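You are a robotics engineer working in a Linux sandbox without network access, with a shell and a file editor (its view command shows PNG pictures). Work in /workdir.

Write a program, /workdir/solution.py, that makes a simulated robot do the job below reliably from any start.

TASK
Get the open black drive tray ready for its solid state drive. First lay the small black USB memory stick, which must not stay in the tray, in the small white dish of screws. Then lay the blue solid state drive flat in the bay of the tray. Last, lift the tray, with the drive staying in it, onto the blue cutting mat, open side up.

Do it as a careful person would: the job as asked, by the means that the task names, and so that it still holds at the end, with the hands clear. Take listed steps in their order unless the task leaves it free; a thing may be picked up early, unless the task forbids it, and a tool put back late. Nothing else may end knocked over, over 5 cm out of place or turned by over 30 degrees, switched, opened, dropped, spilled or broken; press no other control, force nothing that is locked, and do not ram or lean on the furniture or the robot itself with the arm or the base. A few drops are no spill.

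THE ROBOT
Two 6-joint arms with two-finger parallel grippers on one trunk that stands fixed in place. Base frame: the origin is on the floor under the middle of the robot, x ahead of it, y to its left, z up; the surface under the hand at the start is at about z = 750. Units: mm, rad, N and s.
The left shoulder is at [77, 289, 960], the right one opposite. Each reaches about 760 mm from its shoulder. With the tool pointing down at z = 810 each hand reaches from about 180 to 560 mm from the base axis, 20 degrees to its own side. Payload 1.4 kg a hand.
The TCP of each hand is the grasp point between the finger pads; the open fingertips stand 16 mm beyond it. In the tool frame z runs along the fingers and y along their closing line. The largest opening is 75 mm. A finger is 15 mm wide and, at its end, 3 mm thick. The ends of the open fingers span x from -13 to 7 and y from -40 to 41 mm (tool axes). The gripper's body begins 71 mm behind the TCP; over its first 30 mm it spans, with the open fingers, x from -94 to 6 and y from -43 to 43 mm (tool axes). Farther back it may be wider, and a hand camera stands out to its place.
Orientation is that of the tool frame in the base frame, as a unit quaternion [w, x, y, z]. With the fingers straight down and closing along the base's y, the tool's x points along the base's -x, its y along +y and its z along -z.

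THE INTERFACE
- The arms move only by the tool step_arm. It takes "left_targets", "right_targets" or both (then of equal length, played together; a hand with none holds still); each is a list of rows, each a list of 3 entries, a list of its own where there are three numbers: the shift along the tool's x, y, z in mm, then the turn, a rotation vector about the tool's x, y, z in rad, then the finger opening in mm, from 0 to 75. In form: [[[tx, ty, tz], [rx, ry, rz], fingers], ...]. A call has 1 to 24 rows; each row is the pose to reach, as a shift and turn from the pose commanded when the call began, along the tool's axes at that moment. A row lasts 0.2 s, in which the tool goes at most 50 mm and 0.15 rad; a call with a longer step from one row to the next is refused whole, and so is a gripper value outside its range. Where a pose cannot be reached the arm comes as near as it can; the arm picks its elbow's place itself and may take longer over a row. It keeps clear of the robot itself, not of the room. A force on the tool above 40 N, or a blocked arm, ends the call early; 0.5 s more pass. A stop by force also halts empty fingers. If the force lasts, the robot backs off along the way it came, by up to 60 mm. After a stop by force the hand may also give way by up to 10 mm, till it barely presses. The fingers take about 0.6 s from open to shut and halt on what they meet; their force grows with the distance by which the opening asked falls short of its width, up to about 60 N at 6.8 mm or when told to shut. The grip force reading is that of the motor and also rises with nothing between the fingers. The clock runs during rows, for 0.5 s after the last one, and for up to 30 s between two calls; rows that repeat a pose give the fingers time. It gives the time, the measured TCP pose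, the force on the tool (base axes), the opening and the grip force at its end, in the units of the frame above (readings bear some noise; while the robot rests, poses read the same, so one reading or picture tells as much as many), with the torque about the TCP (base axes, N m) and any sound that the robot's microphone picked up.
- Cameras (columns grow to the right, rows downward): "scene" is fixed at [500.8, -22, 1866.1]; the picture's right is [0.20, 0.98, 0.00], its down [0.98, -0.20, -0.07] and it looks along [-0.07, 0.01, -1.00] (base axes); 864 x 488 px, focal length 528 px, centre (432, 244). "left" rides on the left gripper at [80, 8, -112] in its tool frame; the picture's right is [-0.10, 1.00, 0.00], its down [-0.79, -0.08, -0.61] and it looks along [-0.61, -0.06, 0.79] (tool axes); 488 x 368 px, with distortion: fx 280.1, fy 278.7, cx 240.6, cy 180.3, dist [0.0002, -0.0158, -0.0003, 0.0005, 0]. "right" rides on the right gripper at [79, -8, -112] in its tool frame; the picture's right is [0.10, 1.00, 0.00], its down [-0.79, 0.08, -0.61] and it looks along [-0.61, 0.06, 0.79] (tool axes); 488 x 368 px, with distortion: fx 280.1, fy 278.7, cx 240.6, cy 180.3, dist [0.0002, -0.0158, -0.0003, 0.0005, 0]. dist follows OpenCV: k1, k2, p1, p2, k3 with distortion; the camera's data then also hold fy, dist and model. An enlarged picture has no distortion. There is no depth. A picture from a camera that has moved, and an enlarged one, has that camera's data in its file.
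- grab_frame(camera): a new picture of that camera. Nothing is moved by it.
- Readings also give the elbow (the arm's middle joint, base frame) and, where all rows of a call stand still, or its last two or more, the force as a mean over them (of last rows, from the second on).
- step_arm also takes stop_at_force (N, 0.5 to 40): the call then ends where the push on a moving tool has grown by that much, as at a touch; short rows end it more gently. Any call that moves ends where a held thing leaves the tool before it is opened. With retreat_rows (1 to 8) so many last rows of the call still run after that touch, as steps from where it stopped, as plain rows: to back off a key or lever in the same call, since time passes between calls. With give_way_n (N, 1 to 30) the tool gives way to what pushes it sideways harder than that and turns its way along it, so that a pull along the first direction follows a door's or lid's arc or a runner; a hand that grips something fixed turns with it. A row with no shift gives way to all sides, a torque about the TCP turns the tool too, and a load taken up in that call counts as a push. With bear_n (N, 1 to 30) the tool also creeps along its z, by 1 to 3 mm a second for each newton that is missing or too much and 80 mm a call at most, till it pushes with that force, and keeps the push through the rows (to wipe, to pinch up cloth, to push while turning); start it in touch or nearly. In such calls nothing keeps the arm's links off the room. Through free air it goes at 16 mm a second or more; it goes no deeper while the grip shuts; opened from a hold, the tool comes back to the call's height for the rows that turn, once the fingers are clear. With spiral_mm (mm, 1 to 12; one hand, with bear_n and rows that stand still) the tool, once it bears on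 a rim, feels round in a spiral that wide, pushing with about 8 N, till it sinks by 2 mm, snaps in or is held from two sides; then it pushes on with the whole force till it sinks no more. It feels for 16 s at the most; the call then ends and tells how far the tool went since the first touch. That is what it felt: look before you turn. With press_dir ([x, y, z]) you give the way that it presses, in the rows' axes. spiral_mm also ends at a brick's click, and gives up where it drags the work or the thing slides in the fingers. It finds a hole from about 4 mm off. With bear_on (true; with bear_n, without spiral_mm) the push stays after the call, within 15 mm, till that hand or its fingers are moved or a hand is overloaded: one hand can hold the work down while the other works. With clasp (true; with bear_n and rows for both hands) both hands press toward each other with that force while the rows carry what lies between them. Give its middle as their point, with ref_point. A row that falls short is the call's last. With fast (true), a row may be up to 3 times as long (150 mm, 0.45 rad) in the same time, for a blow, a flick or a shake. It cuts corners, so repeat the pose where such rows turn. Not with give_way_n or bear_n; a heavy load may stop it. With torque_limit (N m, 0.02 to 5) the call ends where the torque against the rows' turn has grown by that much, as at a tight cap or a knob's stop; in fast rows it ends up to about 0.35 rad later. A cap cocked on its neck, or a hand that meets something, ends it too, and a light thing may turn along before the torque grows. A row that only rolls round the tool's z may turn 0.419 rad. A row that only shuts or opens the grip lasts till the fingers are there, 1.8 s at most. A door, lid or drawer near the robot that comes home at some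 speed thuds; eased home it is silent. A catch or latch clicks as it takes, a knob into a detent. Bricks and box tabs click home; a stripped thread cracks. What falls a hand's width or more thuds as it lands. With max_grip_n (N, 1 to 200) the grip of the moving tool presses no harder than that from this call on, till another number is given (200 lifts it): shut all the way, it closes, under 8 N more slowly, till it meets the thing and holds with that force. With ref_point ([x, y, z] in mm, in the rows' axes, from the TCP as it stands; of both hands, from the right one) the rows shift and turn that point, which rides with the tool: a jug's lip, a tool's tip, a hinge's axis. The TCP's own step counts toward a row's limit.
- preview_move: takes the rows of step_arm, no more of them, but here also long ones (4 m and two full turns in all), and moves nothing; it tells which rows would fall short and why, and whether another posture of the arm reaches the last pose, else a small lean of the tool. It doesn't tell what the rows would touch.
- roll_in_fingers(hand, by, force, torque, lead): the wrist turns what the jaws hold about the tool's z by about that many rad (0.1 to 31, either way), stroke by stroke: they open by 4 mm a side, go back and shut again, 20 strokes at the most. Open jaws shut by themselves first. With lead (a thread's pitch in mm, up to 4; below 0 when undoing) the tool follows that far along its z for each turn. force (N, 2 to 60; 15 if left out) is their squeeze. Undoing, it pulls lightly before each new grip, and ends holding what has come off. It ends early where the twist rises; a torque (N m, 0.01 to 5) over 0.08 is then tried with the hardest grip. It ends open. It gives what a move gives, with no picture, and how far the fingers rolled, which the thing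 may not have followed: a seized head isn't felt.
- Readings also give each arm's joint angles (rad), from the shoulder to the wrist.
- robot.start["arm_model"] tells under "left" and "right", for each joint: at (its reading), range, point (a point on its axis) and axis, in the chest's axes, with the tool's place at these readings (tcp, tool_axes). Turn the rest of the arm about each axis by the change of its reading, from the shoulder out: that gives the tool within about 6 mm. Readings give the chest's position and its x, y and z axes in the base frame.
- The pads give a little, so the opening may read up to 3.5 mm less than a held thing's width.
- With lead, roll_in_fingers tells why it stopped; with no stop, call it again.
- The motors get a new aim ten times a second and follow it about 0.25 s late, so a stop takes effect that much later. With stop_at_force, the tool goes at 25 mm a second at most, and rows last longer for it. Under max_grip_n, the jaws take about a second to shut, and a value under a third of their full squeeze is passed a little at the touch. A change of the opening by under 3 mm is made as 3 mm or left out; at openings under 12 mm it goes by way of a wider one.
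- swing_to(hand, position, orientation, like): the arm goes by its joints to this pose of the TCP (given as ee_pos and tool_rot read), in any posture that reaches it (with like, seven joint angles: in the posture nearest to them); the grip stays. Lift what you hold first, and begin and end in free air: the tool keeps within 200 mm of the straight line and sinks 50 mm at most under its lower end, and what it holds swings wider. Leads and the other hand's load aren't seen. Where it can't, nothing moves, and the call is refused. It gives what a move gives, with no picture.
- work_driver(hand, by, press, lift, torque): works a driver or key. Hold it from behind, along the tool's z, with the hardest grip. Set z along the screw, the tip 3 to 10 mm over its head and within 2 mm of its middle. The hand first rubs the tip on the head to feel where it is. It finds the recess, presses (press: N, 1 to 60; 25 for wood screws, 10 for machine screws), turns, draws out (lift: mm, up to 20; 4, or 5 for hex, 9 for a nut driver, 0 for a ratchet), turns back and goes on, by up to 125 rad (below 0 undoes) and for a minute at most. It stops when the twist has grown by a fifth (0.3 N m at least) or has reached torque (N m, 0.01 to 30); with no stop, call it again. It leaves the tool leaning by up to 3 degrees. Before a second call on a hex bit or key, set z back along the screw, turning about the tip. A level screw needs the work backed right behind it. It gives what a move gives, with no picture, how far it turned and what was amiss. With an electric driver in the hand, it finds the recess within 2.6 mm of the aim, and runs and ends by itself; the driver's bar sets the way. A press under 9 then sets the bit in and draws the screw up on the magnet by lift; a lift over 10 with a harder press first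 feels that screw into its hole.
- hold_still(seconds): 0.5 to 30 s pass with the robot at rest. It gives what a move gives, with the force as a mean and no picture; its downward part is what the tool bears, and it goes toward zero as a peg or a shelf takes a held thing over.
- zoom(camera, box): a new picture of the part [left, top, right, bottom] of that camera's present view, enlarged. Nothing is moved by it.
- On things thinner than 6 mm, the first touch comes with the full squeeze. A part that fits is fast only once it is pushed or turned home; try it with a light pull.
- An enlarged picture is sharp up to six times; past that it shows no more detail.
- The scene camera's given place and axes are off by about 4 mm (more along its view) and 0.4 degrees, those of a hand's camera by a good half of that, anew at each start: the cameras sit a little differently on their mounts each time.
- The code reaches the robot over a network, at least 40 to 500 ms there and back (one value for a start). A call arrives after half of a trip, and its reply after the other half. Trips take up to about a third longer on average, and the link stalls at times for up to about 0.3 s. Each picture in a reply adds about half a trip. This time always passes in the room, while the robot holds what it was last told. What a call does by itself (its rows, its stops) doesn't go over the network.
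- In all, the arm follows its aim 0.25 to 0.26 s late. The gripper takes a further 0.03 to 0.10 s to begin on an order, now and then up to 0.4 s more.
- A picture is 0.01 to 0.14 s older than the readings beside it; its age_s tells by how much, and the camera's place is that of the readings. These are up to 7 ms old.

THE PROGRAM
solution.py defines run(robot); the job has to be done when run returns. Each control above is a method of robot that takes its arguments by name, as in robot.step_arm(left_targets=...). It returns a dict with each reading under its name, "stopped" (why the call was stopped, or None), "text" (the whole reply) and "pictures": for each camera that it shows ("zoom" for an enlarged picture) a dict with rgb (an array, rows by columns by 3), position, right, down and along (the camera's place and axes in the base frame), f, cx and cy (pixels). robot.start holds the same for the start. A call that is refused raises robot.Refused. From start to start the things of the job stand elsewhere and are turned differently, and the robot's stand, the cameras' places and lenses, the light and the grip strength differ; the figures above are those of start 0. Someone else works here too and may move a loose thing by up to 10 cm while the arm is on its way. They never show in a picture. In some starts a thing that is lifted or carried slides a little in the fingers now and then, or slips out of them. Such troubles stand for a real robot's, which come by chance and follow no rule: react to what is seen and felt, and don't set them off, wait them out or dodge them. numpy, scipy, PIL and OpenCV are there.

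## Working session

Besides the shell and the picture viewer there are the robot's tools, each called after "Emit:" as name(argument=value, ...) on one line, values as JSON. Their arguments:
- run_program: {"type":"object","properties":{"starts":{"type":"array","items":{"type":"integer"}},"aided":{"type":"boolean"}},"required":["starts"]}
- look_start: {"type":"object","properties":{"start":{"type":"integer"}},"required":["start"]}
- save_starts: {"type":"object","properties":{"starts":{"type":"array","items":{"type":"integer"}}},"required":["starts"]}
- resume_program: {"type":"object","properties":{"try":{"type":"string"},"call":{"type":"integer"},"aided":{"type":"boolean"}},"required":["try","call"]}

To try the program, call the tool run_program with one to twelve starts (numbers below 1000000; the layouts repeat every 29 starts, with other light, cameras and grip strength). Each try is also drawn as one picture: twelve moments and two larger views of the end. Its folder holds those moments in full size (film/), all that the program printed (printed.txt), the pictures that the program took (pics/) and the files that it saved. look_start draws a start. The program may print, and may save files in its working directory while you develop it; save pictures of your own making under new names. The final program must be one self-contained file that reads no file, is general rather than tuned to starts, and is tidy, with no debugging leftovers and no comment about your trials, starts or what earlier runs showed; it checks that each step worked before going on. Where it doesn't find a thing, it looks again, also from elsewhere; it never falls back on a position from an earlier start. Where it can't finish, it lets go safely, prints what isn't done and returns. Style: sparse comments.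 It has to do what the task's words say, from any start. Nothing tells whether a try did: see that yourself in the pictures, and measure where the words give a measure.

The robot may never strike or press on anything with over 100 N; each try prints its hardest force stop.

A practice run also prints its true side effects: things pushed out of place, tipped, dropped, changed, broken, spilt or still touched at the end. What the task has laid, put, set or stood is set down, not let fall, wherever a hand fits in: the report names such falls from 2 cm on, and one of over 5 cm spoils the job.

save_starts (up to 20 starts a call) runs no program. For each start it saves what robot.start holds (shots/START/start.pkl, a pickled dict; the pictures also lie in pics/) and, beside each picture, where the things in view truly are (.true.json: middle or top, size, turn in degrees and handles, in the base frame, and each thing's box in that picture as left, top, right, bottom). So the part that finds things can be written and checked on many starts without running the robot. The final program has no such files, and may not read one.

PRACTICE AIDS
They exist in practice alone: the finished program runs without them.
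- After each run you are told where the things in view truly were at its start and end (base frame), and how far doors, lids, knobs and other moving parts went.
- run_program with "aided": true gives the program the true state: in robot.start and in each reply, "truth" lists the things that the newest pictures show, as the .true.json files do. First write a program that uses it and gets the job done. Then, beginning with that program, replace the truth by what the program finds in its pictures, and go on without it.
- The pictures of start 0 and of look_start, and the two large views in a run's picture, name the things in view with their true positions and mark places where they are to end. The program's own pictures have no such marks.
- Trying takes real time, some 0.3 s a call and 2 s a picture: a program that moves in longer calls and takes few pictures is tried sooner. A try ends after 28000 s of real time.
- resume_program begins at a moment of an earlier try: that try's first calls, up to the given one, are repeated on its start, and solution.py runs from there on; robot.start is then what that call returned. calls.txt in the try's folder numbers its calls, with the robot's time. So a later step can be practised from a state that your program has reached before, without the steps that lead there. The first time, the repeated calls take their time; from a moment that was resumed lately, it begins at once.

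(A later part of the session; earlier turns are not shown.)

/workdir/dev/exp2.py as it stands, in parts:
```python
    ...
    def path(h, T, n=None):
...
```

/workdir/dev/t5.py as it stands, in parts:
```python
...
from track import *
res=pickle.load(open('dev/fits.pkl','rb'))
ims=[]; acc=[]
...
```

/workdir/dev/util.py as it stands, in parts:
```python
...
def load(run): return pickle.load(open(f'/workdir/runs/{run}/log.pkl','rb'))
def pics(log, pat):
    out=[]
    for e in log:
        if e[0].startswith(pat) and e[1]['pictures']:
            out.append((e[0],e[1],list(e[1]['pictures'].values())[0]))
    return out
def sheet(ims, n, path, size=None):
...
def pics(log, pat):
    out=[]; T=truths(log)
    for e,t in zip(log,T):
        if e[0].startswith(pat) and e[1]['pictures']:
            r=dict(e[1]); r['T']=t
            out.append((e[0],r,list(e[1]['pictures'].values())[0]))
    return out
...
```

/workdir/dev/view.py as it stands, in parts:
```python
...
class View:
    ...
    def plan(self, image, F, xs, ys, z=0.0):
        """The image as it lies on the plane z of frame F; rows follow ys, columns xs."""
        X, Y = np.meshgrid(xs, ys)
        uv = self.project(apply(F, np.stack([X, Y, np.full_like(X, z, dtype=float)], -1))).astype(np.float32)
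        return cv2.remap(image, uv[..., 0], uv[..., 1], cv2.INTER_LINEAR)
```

View /workdir/start0/pics/000_scene.png

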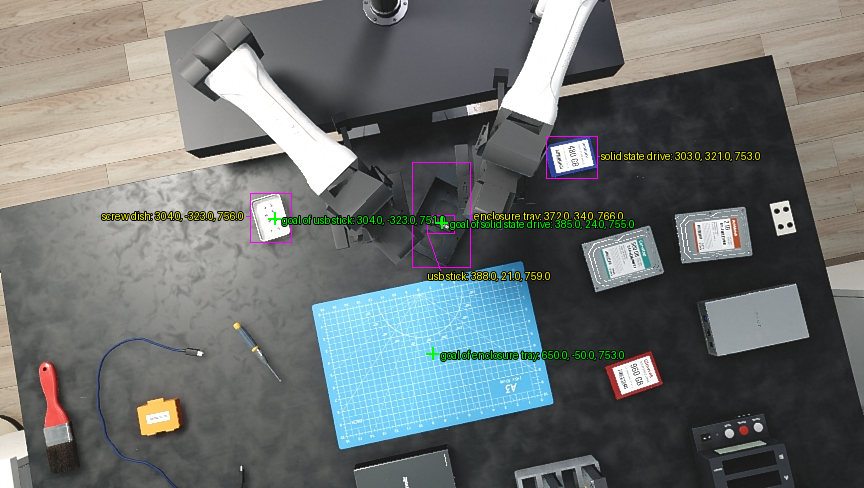

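```bash
cd /workdir; ls runs runs/004_start1 runs/004_start1/pics; cat shots/0/pics/000_scene.true.json | head -c 5000; cat dev/fing2.py; cat dev/t7.py
```

```text
runs:
003_start0
004_start1
004_start2
004_start3
004_start4
004_start5
004_start6
005_start2

runs/004_start1:
calls.txt
film
film.png
log.pkl
pics
printed.txt
solution.py

runs/004_start1/pics:
000_left.json
000_left.png
000_right.json
000_right.png
000_scene.json
000_scene.png
004_scene.json
004_scene.png
005_zoom.json
005_zoom.png
006_zoom.json
006_zoom.png
007_zoom.json
007_zoom.png
008_zoom.json
008_zoom.png
011_left.json
011_left.png
012_zoom.json
012_zoom.png
015_zoom.json
015_zoom.png
020_left.json
020_left.png
021_zoom.json
021_zoom.png
024_left.json
024_left.png
025_zoom.json
025_zoom.png
030_left.json
030_left.png
031_zoom.json
031_zoom.png
033_left.json
033_left.png
034_zoom.json
034_zoom.png
040_right.json
040_right.png
041_zoom.json
041_zoom.png
045_zoom.json
045_zoom.png
051_right.json
051_right.png
052_zoom.json
052_zoom.png
054_right.json
054_right.png
055_zoom.json
055_zoom.png
063_right.json
063_right.png
064_zoom.json
064_zoom.png
066_right.json
066_right.png
067_zoom.json
067_zoom.png
{"time_s": 0.0, "things": [{"name": "usb stick", "centre": [388.0, 21.0, 759.0], "size": [58.0, 18.0, 9.0], "yaw": -129.0, "tilt": 0, "foot_top_z": [755.0, 764.0], "box": [427, 215, 454, 233]}, {"name": "white screw dish", "top": [304.0, -323.0, 751.0], "size": [86.0, 60.0], "yaw": -174.0}, {"name": "solid state drive", "centre": [303.0, 321.0, 753.0], "size": [100.0, 70.0, 7.0], "yaw": -89.0, "tilt": 0, "foot_top_z": [750.0, 757.0], "box": [546, 136, 597, 178]}, {"name": "black enclosure tray bay", "top": [385.0, 24.0, 755.0], "size": [153.0, 102.0], "yaw": 141.0}, {"name": "enclosure tray", "centre": [372.0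, 34.0, 766.0], "size": [189.0, 106.0, 31.0], "yaw": 141.0, "tilt": 0, "foot_top_z": [750.0, 781.0], "box": [412, 162, 470, 267]}, {"name": "blue cutting mat", "top": [650.0, -50.0, 753.0], "size": [420.0, 270.0], "yaw": -90.0}, {"name": "black enclosure power switch", "centre": [293.0, 87.0, 767.0], "handles": [[292.0, 89.0, 767.0]], "moves": "turns", "axis": [0.0, 0.0, 1.0], "pivot": [294.0, 87.0, 767.0], "now": -12.0, "shut_open": [-12.0, 12.0]}, {"name": "drive screw", "centre": [330.0, -312.0, 754.0], "size": [6.0, 6.0, 6.0], "yaw": -65.0, "tilt": 77, "foot_top_z": [749.0, 758.0]}, {"name": "drive screw", "centre": [309.0, -314.0, 755.0], "size": [6.0, 6.0, 6.0], "yaw": -136.0, "tilt": 180, "foot_top_z": [752.0, 758.0]}, {"name": "drive screw", "centre": [291.0, -318.0, 754.0], "size": [6.0, 6.0, 6.0], "yaw": 81.0, "tilt": 77, "foot_top_z": [749.0, 758.0]}, {"name": "drive screw", "centre": [277.0, -319.0, 754.0], "size": [6.0, 6.0, 6.0], "yaw": -38.0, "tilt": 77, "foot_top_z": [749.0, 758.0]}, {"name": "screw dish", "centre": [304.0, -323.0, 756.0], "size": [90.0, 64.0, 13.0], "yaw": -174.0, "tilt": 0, "foot_top_z": [750.0, 763.0], "box": [250, 193, 291, 242]}, {"name": "drive screw", "centre": [310.0, -327.0, 754.0], "size": [6.0, 6.0, 6.0], "yaw": 28.0, "tilt": 77, "foot_top_z": [749.0, 758.0]}, {"name": "drive screw", "centre": [331.0, -329.0, 755.0], "size": [6.0, 6.0, 6.0], "yaw": -147.0, "tilt": 180, "foot_top_z": [752.0, 758.0]}, {"name": "drive screw", "centre": [297.0, -333.0, 754.0], "size": [6.0, 6.0, 6.0], "yaw": 39.0, "tilt": 77, "foot_top_z": [749.0, 758.0]}, {"name": "drive screw", "centre": [280.0, -333.0, 755.0], "size": [6.0, 6.0, 6.0], "yaw": -86.0, "tilt": 180, "foot_top_z": [752.0, 758.0]}]}import sys; sys.path.insert(0,'/workdir/dev')
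from util import *
from view import *
from scipy.optimize import least_squares
from scipy.ndimage import map_coordinates
data=pickle.load(open('dev/fing.pkl','rb'))
nom={}
for h in ('left','right'):
    Ms=[]
    for i in range(32):
        s=pickle.load(open(f'shots/{i}/start.pkl','rb'))
        Ms.append(inv(quat_pose(s[h+'_ee_pos'],s[h+'_tool_rot']))@View(s['pictures'][h]).T)
    M=np.mean(Ms,0); M[:3,:3]=nearest_rotation(M[:3,:3]); nom[h]=M; print(h,M[:3,3],np.std(Ms,0)[:3,3])
pickle.dump(nom,open('dev/nom.pkl','wb'))
obs=[]
for s,h,gap,v,M in data:
    g=cv2.GaussianBlur(v.rgb[...,1].astype(np.float32),(0,0),0.8)
    m=(g<110).astype(np.uint8)
    cs,_=cv2.findContours(m,cv2.RETR_LIST,cv2.CHAIN_APPROX_NONE)
    P=np.vstack([c[:,0] for c in cs if len(c)>150]).astype(float)
    G=cv2.GaussianBlur(g,(0,0),1.5); gy,gx=np.gradient(G)
    n=np.stack([map_coordinates(a,P[:,::-1].T,order=1) for a in (gx,gy)],1); n/=np.linalg.norm(n,axis=1)[:,None]+1e-9
    t=np.arange(-4,4.01,.25)
    Q=P[:,None]+n[:,None]*t[None,:,None]
    pr=map_coordinates(g,[Q[...,1],Q[...,0]],order=1,mode='nearest'); d=np.gradient(pr,axis=1)
    ok=(pr[:,-1]>150)&(pr[:,0]<95)&(P[:,0]>3)&(P[:,0]<v.w-4)&(P[:,1]<v.h-4)&(P[:,1]>3)
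    w=np.maximum(d-0.4*d.max(1)[:,None],0); off=(w*t).sum(1)/(w.sum(1)+1e-9)
    P=(P+n*off[:,None])[ok][::2]
    obs.append(P)
zi=np.array([15.5,12,8,3,-3,-12,-25]); zo=np.array([15,10,2,-6,-12,-25,-40])
def outline(x,gap,sg):
    xi=x[:7]; xo=x[7:14]; th=x[14:21]; b=x[21]
    A=np.c_[xi,np.full(7,sg*(gap/2+b)),zi][::-1]
    tip=np.array([[x[22],sg*(gap/2+b+0.3),16],[x[23],sg*(gap/2+b+x[24]),16]])
    B=np.c_[xo,sg*(gap/2+b+th),zo]
    return np.vstack([A,tip,B])
keys=sorted({(d[0],d[1]) for d in data})
def dist(P,L):
    a=L[:-1]; d=L[1:]-a
    t=np.clip(((P[:,None]-a)*d).sum(-1)/(d*d).sum(-1),0,1)
    e=P[:,None]-a-t[...,None]*d; D=np.linalg.norm(e,axis=-1); k=D.argmin(1); i=np.arange(len(P))
    sg=np.sign(d[k,0]*e[i,k,1]-d[k,1]*e[i,k,0])
    return D[i,k]*sg, k, t[i,k]
x0=np.r_[[-5,-9,-13,-17,-21,-26,-33],[7,7,7,7,7,7,7],[2.5,3.5,5,6,7.5,13,20],0,0,5,1.5,np.zeros(3*len(keys))]
def res(x,sel,ret=False):
    out=[];new=[]
    for (s,h,gap,v,M),P,m in zip(data,obs,sel):
        k=keys.index((s,h)); C=nom[h].copy(); C[:3,3]+=x[25+3*k:28+3*k]
        if m is not None: P=P[m]
        r=[dist(P,v.pixels(apply(inv(C),outline(x,75 if gap>70 else gap,sg)))) for sg in(-1,1)]
        w=np.abs(r[0][0])<np.abs(r[1][0]); D,K,T=[np.where(w,a,b) for a,b in zip(*r)]
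        new.append((np.abs(D)<ret)&~((K==0)&(T==0))&~((K==14)&(T==1)))
        out.append(D)
    if ret: return new
    return np.concatenate(out+[x[25:]/2.0*3,(x[:25]-x0[:25])/np.r_[[3]*7,[.1]*7,[3]*7,1,.3,.3,.3]])
x=x0
for thr in (25,12,5,3,2):
    sel=res(x,[None]*len(data),thr)
    x=least_squares(res,x,args=(sel,),loss='soft_l1',f_scale=thr/6,max_nfev=12).x
    print(thr,np.sqrt(np.mean(res(x,sel)**2)),sum(m.sum() for m in sel))
print(outline(x,0,1)); print(x[21]); print(keys); print(x[25:].reshape(-1,3))

ims=[]
for i in (0,1,2,3,20,21,22,23):
    s,h,gap,v,M=data[i]; k=keys.index((s,h)); C=nom[h].copy(); C[:3,3]+=x[25+3*k:28+3*k]
    im=cv2.resize(v.rgb,None,fx=4,fy=4,interpolation=cv2.INTER_CUBIC)
    for sg in(-1,1):
        L=v.pixels(apply(inv(C),outline(x,75 if gap>70 else gap,sg)))
        for a in (L*4+1.5): cv2.circle(im,tuple(int(round(b)) for b in a),2,(255,0,0),-1)
        cv2.polylines(im,[np.round(L*4+1.5).astype(np.int32)],False,(255,255,0),1)
        u,w=(L[7]*4).astype(int); ims.append(im[max(0,w-40):w+300,max(0,u-100):u+100].copy())
sheet(ims,8,'dev/a.png',(200,340))
import sys; sys.path.insert(0,'/workdir/dev')
from util import *
from track import *
nom=pickle.load(open('dev/nom.pkl','rb'))
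s=2;h='left'
st=pickle.load(open(f'shots/{s}/start.pkl','rb')); L=load(os.path.basename(sorted(glob.glob('runs/*_start2'))[-1]))
c=Chain(st['arm_model'][h],np.array(st['chest position']))
Tt=tpose(truths(L)[3]['solid state drive']); X=None; P0=None
for tag,r,cmd in L[3:]:
    if h+'_ee_pos' in r:
        M=quat_pose(r[h+'_ee_pos'],r[h+'_tool_rot'])
        if P0 is None: P0=cmd[h][:3,3]
        qc=c.ik(cmd[h])[0]; qm=np.array(r[h+'_joint angles'])[c.use]
        print('\n',tag[:9].ljust(9),(M[:3,3]-P0).round(1),((qc-qm)*1000).round(0).astype(int),np.round(r[h+'_ft_force'],0),end='')
    elif r['pictures']:
        v=View(r['pictures']['zoom']); free=free_pixels(v,[])
        X=fit(v,DRIVE,Tt if X is None else X,free,(10,10,10,.2,.2,.2))[0]
        E=inv(Tt)@X; print('  vis',(X[:3,3]-Tt[:3,3]).round(1),np.degrees(logm(E[:3,:3])).round(1),end='')
```

```bash
cd /workdir; python3 -c "
import sys; sys.path.insert(0,'dev')
from util import *
L=load('004_start1')
ims=[p['rgb'] for t,r,p in pics(L,'zoom')]+[p['rgb'] for t,r,p in pics(L,'full:stick')]+[p['rgb'] for t,r,p in pics(L,'full:bay')]
print([t for t,r,p in pics(L,'zoom')], [i.shape for i in ims])
sheet(ims,4,'dev/a.png',(440,330))
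"; cat runs/004_start1/printed.txt | head -30; head -20 runs/004_start1/calls.txt | cut -c1-300
```

```text
['zoom:mat:left', 'zoom:mat20:left', 'zoom:ssd:left', 'zoom:ssd:left', 'zoom:bay:left', 'zoom:bay:left', 'zoom:mat:right', 'zoom:mat20:right', 'zoom:stick:right', 'zoom:stick:right', 'zoom:dish:right', 'zoom:dish:right'] [(372, 488, 3), (372, 488, 3), (372, 488, 3), (372, 488, 3), (372, 488, 3), (372, 488, 3), (372, 488, 3), (372, 488, 3), (372, 488, 3), (372, 488, 3), (372, 488, 3), (372, 488, 3), (368, 488, 3), (368, 488, 3), (368, 488, 3), (368, 488, 3)]
1 2.7 s step_arm
2 7.1 s step_arm
3 7.5 s grab_frame
4 8.1 s zoom
5 8.7 s zoom
6 9.3 s zoom
7 9.8 s zoom
8 14.3 s step_arm
9 14.7 s grab_frame
10 15.3 s zoom
11 17.0 s step_arm
12 18.5 s hold_still
13 18.9 s zoom
14 21.3 s step_arm
15 24.2 s step_arm
16 25.7 s step_arm
17 26.1 s grab_frame
18 26.9 s zoom
19 28.6 s step_arm
20 29.0 s grab_frame
```

View /workdir/dev/a.png

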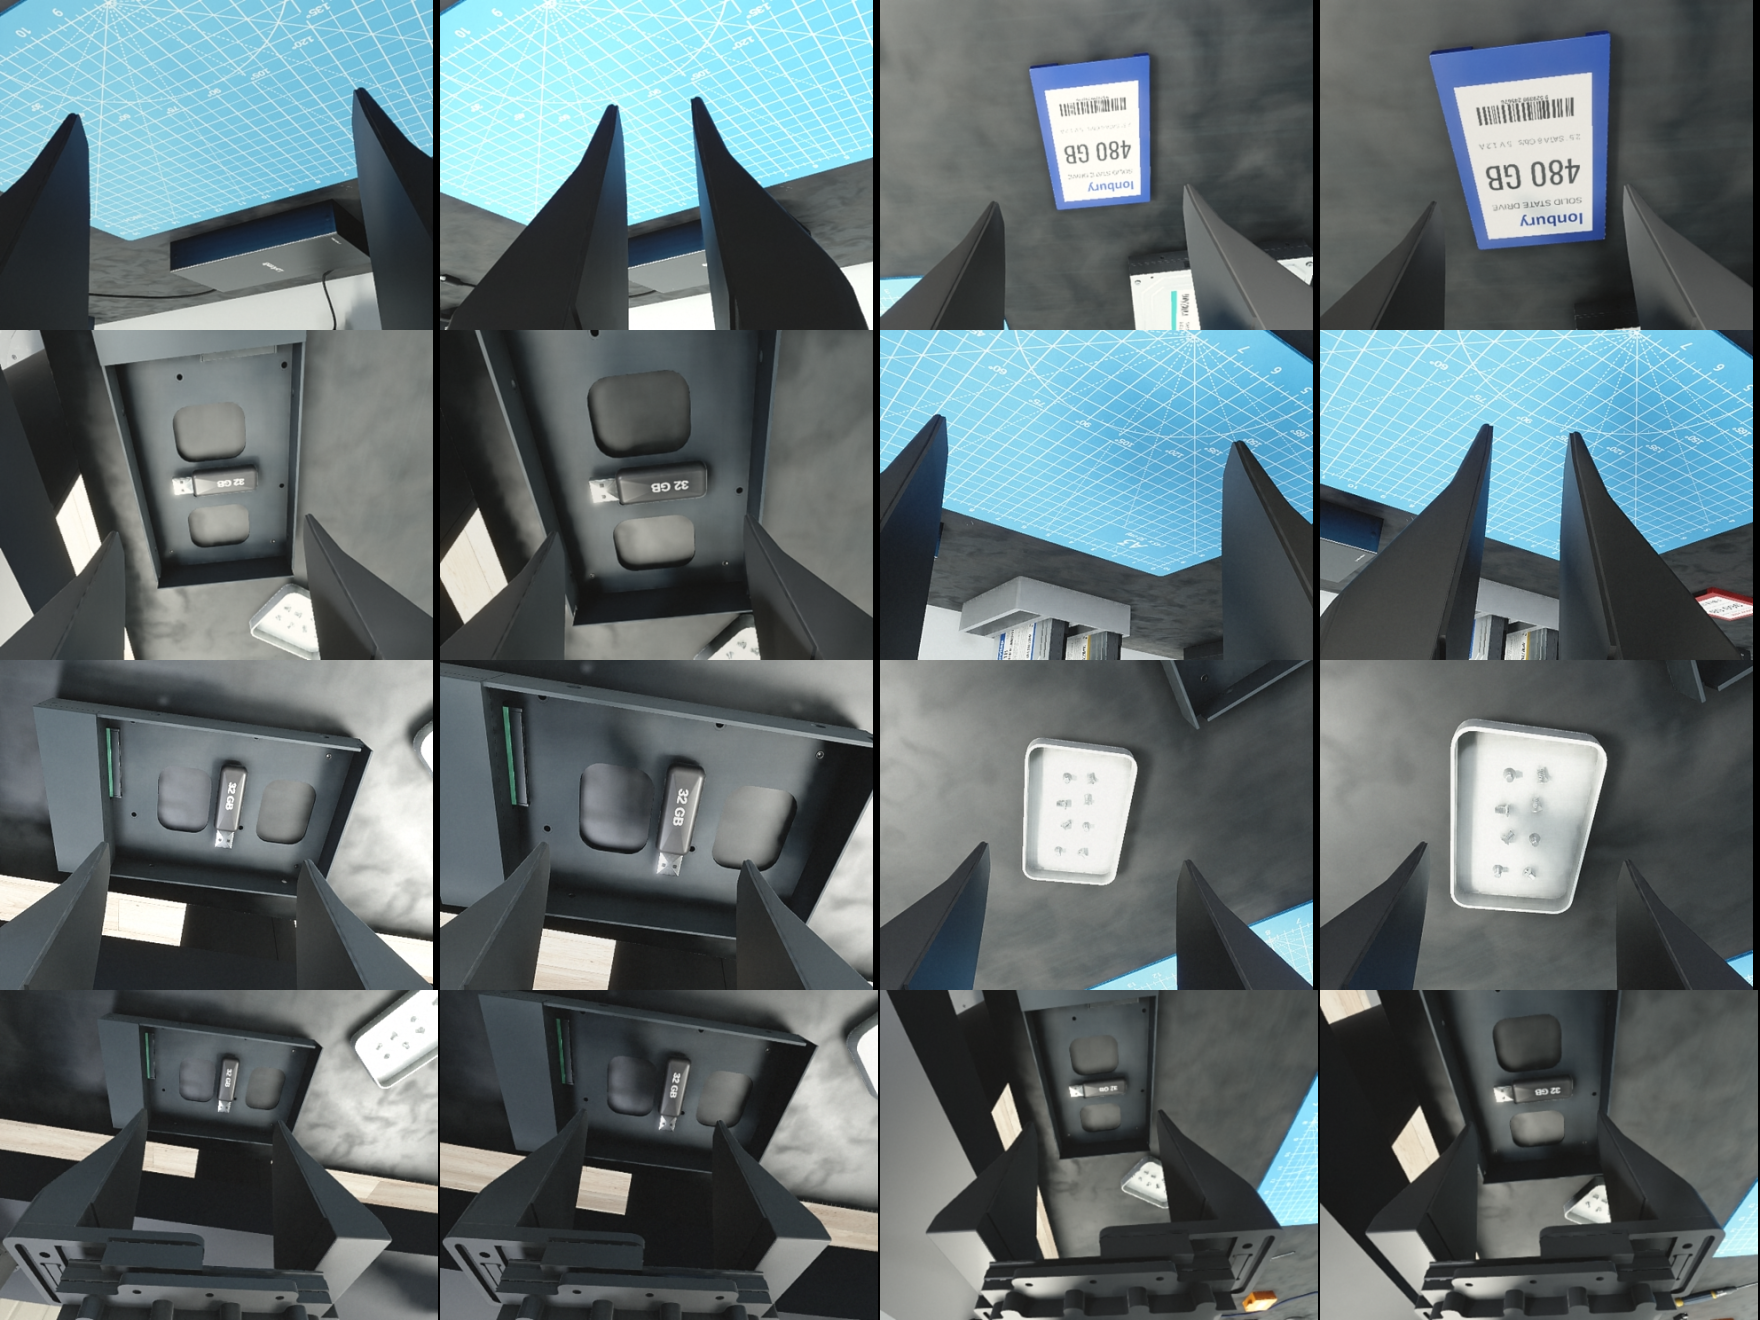

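```bash
cd /workdir; python3 dev/t7.py | cut -c1-150; python3 -c "
import pickle
s=pickle.load(open('shots/0/start.pkl','rb')); print(s.keys()); print(s['arm_model']['left']['range']); print({k:(v if k!='rgb' else v.shape) for k,v in s['pictures']['scene'].items()})
import sys; sys.path.insert(0,'dev')
from util import *
L=load('004_start1'); print(L[3][1]['text']); print(L[0][1]['text'])"
```

```text
 near:left [ 2.7 -0.2  4.6] [ 1 11  8 -6 -2 -5] [ 0. -0.  2.]  vis [-3.1  0.8  0.7] [-0.9 -0.7  0.9]
 step2_0:l [ 2.7 -0.1  4.6] [ 1 11  8 -8 -2 -5] [ 0. -1.  1.]  vis [-3.   0.9  0.6] [-0.9 -0.7  0.9]
 step2_2:l [2.7 0.  4.7] [ 1  6  5  0 -2 -5] [-1.  1.  0.]
 step2_4:l [ 1.9 -0.3  4.6] [-1  1  3  3 -2 -5] [ 1. -0. -0.]  vis [-3.1  0.3  1.2] [-0.9 -0.7  0.8]
 step2_6:l [ 0.8 -0.4  5. ] [-1 -3  0  8 -2 -5] [ 2. -1. -1.]
 step2_8:l [-1.2  0.5  5.1] [-1 -8 -3  6 -2 -5] [ 2. -1. -2.]  vis [-3.   0.6  1.4] [-0.9 -0.7  0.8]
 step2_6:l [-1.1  0.6  4.9] [ 1 -3  0 -1 -2 -5] [ 0. -0. -1.]
 step2_4:l [-0.3  0.5  4.7] [ 1  1  3 -5 -2 -5] [-0. -1.  1.]  vis [-2.9  0.8  1.2] [-0.9 -0.7  0.8]
 step2_2:l [ 1.4 -1.1  4.5] [-4  6  3 -2 -2 -5] [2. 0. 3.]
 step2_0:l [ 1.9 -1.3  3.4] [-2  9  3 -3 -2 -5] [1. 0. 2.]  vis [-3.3 -0.4  1. ] [-0.9 -0.7  0.7]
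 step2_-2: [ 0.7 -0.8  1.5] [-2 13 -1 -1 -2 -5] [ 1. -0.  1.]
 step2_-4: [ 0.3 -0.3 -0.5] [-1 10  1 -7 -2 -5] [-0.  0.  0.]  vis [-3.2  0.1  1. ] [-0.9 -0.7  0.8]
 step2_-6: [ 0.9 -0.6 -2.9] [-2  9  2 -4 -2 -5] [0. 0. 3.]
 step2_-8: [ 1.9 -0.5 -5.1] [-1  7  4 -1 -2 -5] [-1.  0.  2.]  vis [-3.1  0.5  0.9] [-0.9 -0.7  0.8]
 step2_-6: [ 1.5 -0.4 -5.2] [-1  2  0  7 -2 -5] [-0. -0.  1.]
 step2_-4: [ 0.2 -0.3 -5.1] [-2 -3 -3  7 -2 -5] [ 0. -0. -1.]  vis [-3.1  0.3  1.2] [-0.9 -0.7  0.8]
 step2_-2: [-1.6 -0.1 -5. ] [-2 -7 -5  8 -2 -5] [ 1.  0. -1.]
 step2_0:l [-3.1  0.2 -4. ] [-2 -8 -8  6 -2 -5] [ 1.  0. -3.]  vis [-3.  -0.1  1.5] [-0.9 -0.7  0.8]
 step0_0:l [-3.1  0.2 -4. ] [-2 -8 -8  8 -2 -5] [ 1. -1. -1.]  vis [-3.  -0.1  1.5] [-0.9 -0.7  0.8]
 step0_2:l [-2.9  0.6 -3.4] [ -3  -2 -13   5  -2  -6] [-1.  0. -3.]
 step0_4:l [-0.5  0.5 -2.4] [ -2   2 -15   8  -3  -8] [-1. -0. -0.]  vis [-2.9  0.6  1.1] [-0.9 -0.7  0.8]
 step0_6:l [ 3.2  0.  -0.5] [ -3   8 -15   9  -3  -7] [-5.  1. -0.]
 step0_8:l [ 5.7 -0.5  0.9] [ -5  14 -17  12  -3  -8] [-4.  0.  0.]  vis [-3.   1.2  1.1] [-0.9 -0.7  0.9]
 step0_6:l [ 5.7 -0.6  0.9] [-3  8 -8  9 -3 -7] [-1.  1.  1.]
 step0_4:l [ 5.7 -0.3  1. ] [-2  2  2  6 -3 -6] [-0. -1.  1.]  vis [-2.9  1.2  1.3] [-0.9 -0.7  0.9]
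 step0_2:l [ 4.7 -0.4  0.4] [-1 -4  8  2 -2 -4] [ 2. -0. -0.]
 step0_0:l [ 0.7 -0.3 -1.3] [-1 -8  6 -1 -2 -3] [ 3. -0. -1.]  vis [-3.   0.2  1.2] [-0.9 -0.7  0.8]
 step0_-2: [-2.2  0.2 -2.6] [ -1 -12   7  -2  -2  -2] [ 4. -1. -1.]
 step0_-4: [-4.   0.5 -3.2] [  0 -15   7  -2  -2   0] [ 3. -1. -2.]  vis [-2.8 -0.1  1.5] [-0.9 -0.7  0.7]
 step0_-6: [-6.2  0.8 -2.6] [  0 -12   7  -4  -2  -1] [ 5. -0. -1.]
 step0_-8: [-8.3  1.3 -2.4] [  1 -11   7  -4  -1   0] [ 4. -1. -0.]  vis [-3.1  0.   1.3] [-0.9 -0.7  0.7]
 step0_-6: [-8.4  1.3 -2.4] [ 0 -7 -3 -2 -2 -1] [ 2.  1. -2.]
 step0_-4: [-7.9  1.1 -2.3] [ -2  -1 -11   2  -2  -2] [-1.  1.  0.]  vis [-3.1 -0.1  1.2] [-0.9 -0.7  0.7]
 step0_-2: [-3.3  0.3 -0.2] [-1  5 -7  5 -2 -4] [-3.  2. -0.]
 step0_0:l [-0.4 -0.7  1. ] [-2  8 -8  8 -2 -5] [-6.  2.  2.]  vis [-3.2  0.2  1. ] [-0.9 -0.7  0.7]
 step1_0:l [-0.3 -0.5  1.1] [-2  9 -8  8 -2 -5] [-4.  0.  0.]  vis [-3.2  0.2  1. ] [-0.9 -0.7  0.7]
 step1_2:l [-0.1  0.8  1. ] [-5  7 -6  8 -3 -9] [-2.  0. -0.]
 step1_4:l [0.3 2.2 1.1] [ -7   6  -4   7  -4 -11] [-2.  0.  1.]  vis [-2.7  1.   0.9] [-0.9 -0.7  0.9]
 step1_6:l [0.8 3.6 1.2] [ -8   5  -2   7  -5 -11] [ 1. -1.  0.]
 step1_8:l [1.2 6.1 1.2] [ -7   4   0   7  -6 -12] [ 2. -3. -1.]  vis [-2.9  1.4  1.5] [-0.9 -0.7  0.9]
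 step1_6:l [1.  5.6 1. ] [-3  4 -2  5 -5 -6] [-4.  1.  1.]
 step1_4:l [1.  5.  0.5] [ 1  5 -4  5 -4 -1] [-3.  1.  1.]  vis [-3.1 -0.1  1. ] [-0.9 -0.7  0.7]
 step1_2:l [0.6 3.1 1.1] [ 2  6 -6  8 -3  0] [-2.  2.  0.]
 step1_0:l [0.2 2.3 1. ] [ 5  9 -8  8 -2  4] [-2.  1.  0.]  vis [-3.2 -0.4  0.9] [-0.9 -0.7  0.7]
 step1_-2: [-0.1  0.   0.9] [ 5  9 -8  6 -1  5] [-2.  1.  0.]
 step1_-4: [-0.3 -2.1  0.1] [ 3  6 -8  7 -1  3] [-4.  1. -2.]  vis [-3.4 -0.6  1. ] [-0.9 -0.7  0.7]
 step1_-6: [ 0.  -4.3  0.3] [ 4  6 -7  7  0  4] [-4.  1.  0.]
 step1_-8: [-0.4 -6.   0.2] [  5   7 -10   8   1   4] [-3.  2.  1.]  vis [-3.7 -0.5  0.9] [-0.9 -0.6  0.6]
 step1_-6: [-0.2 -5.7  0.2] [ 1  6 -7  7  0  0] [-2.  0.  1.]
 step1_-4: [ 0.1 -4.4  0.4] [-2  4 -5  7 -1 -6] [ 1. -0.  1.]  vis [-3.1  1.2  1.2] [-1.  -0.7  0.9]
 step1_-2: [ 0.4 -3.5  0.3] [-3  3 -3  6 -1 -7] [ 1. -1.  0.]
 step1_0:l [ 0.8 -1.4 -0.1] [ -4   2  -1   6  -2 -10] [ 0. -1. -0.]  vis [-3.   1.1  1.1] [-0.9 -0.7  0.9]
 wait:left [ 0.7 -1.3 -0.1] [ -4   1  -1   6  -2 -10] [ 0. -1.  0.]
 wait:left [ 0.7 -1.3 -0.2] [ -4   1  -1   6  -2 -10] [ 0. -0.  0.]
 wait:left [ 0.7 -1.3 -0.2] [ -4   1  -1   6  -2 -10] [-0. -1.  1.]  vis [-3.   1.1  1.2] [-0.9 -0.7  0.9]
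dict_keys(['stopped', 'text', 'time', 'left_ee_pos', 'left_tool_rot', 'left_ft_force', 'left_moment', 'left_finger_gap', 'left_finger_force', 'left_joint angles', 'left_elbow', 'right_ee_pos', 'right_tool_rot', 'right_ft_force', 'right_moment', 'right_finger_gap', 'right_finger_force', 'right_joint angles', 'right_elbow', 'chest position', 'chest axes', 'pictures', 'arm_model'])
[[-2.58309, 3.01942], [-1.53589, 2.05949], [0.0, 0.0], [0.03491, 3.05433], [-1.53589, 1.53589], [0.03491, 3.10669], [-2.05949, 2.05949]]
{'position': array([ 500.8,  -22. , 1866.1]), 'right': array([0.2024, 0.9793, 0.    ]), 'down': array([ 0.9769, -0.2019, -0.0694]), 'along': array([-0.068 ,  0.014 , -0.9976]), 'f': 527.7, 'cx': 432.0, 'cy': 244.0, 'age_s': 0.111, 'rgb': (488, 864, 3)}
1.98 times; it has an f, cx and cy of its own
time: 2.7
left_ee_pos: [232.5, 503.0, 978.0]
left_tool_rot: [0.0, -0.476, 0.88, 0.003]
left_ft_force: [3.1, 4.4, 1.4]
left_moment: [-0.05, 0.01, -0.09]
left_finger_gap: 75.1
left_finger_force: 0.1
left_joint angles: [-0.881, 0.143, 0.0, 1.679, 1.318, 1.576, 0.112]
left_elbow: [97.1, 345.1, 1221.1]
right_ee_pos: [327.3, -70.1, 938.1]
right_tool_rot: [0.002, 0.001, 1.0, -0.003]
right_ft_force: [-0.5, -0.3, 0.4]
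right_moment: [0.0, -0.02, -0.04]
right_finger_gap: 75.1
right_finger_force: 0.2
right_joint angles: [0.639, 0.454, 0.0, 1.433, 1.257, 1.578, 0.641]
right_elbow: [169.0, -219.0, 1196.9]
left joints allow a turn about the tool's z of: [2.269, -1.92]
chest position: [0.2, -0.0, 960.2]
chest axes: [[1.0, 0.0, 0.0], [0.0, 1.0, 0.0], [0.0, 0.0, 1.0]]
```

```bash
cd /workdir; cat > dev/t8.py <<'E'
import sys; sys.path.insert(0,'/workdir/dev')
from util import *
from track import *
res=pickle.load(open('dev/fits.pkl','rb'))
ims=[]
for s,tag,nm,v,free,T,q in res:
    if nm!='enclosure tray': continue
    xs=np.arange(-20.2-22,-20.2+22,0.25); ys=np.arange(-36,36,0.25)
    im=v.plan(v.rgb,T,xs,ys,13.0)
    cv2.putText(im,f'{s} {tag[:9]}',(2,12),0,0.4,(255,255,0))
    ims.append(im)
sheet(ims,12,'dev/a.png',(150,245))
E
python3 dev/t8.py
```

```text
(no output)
```

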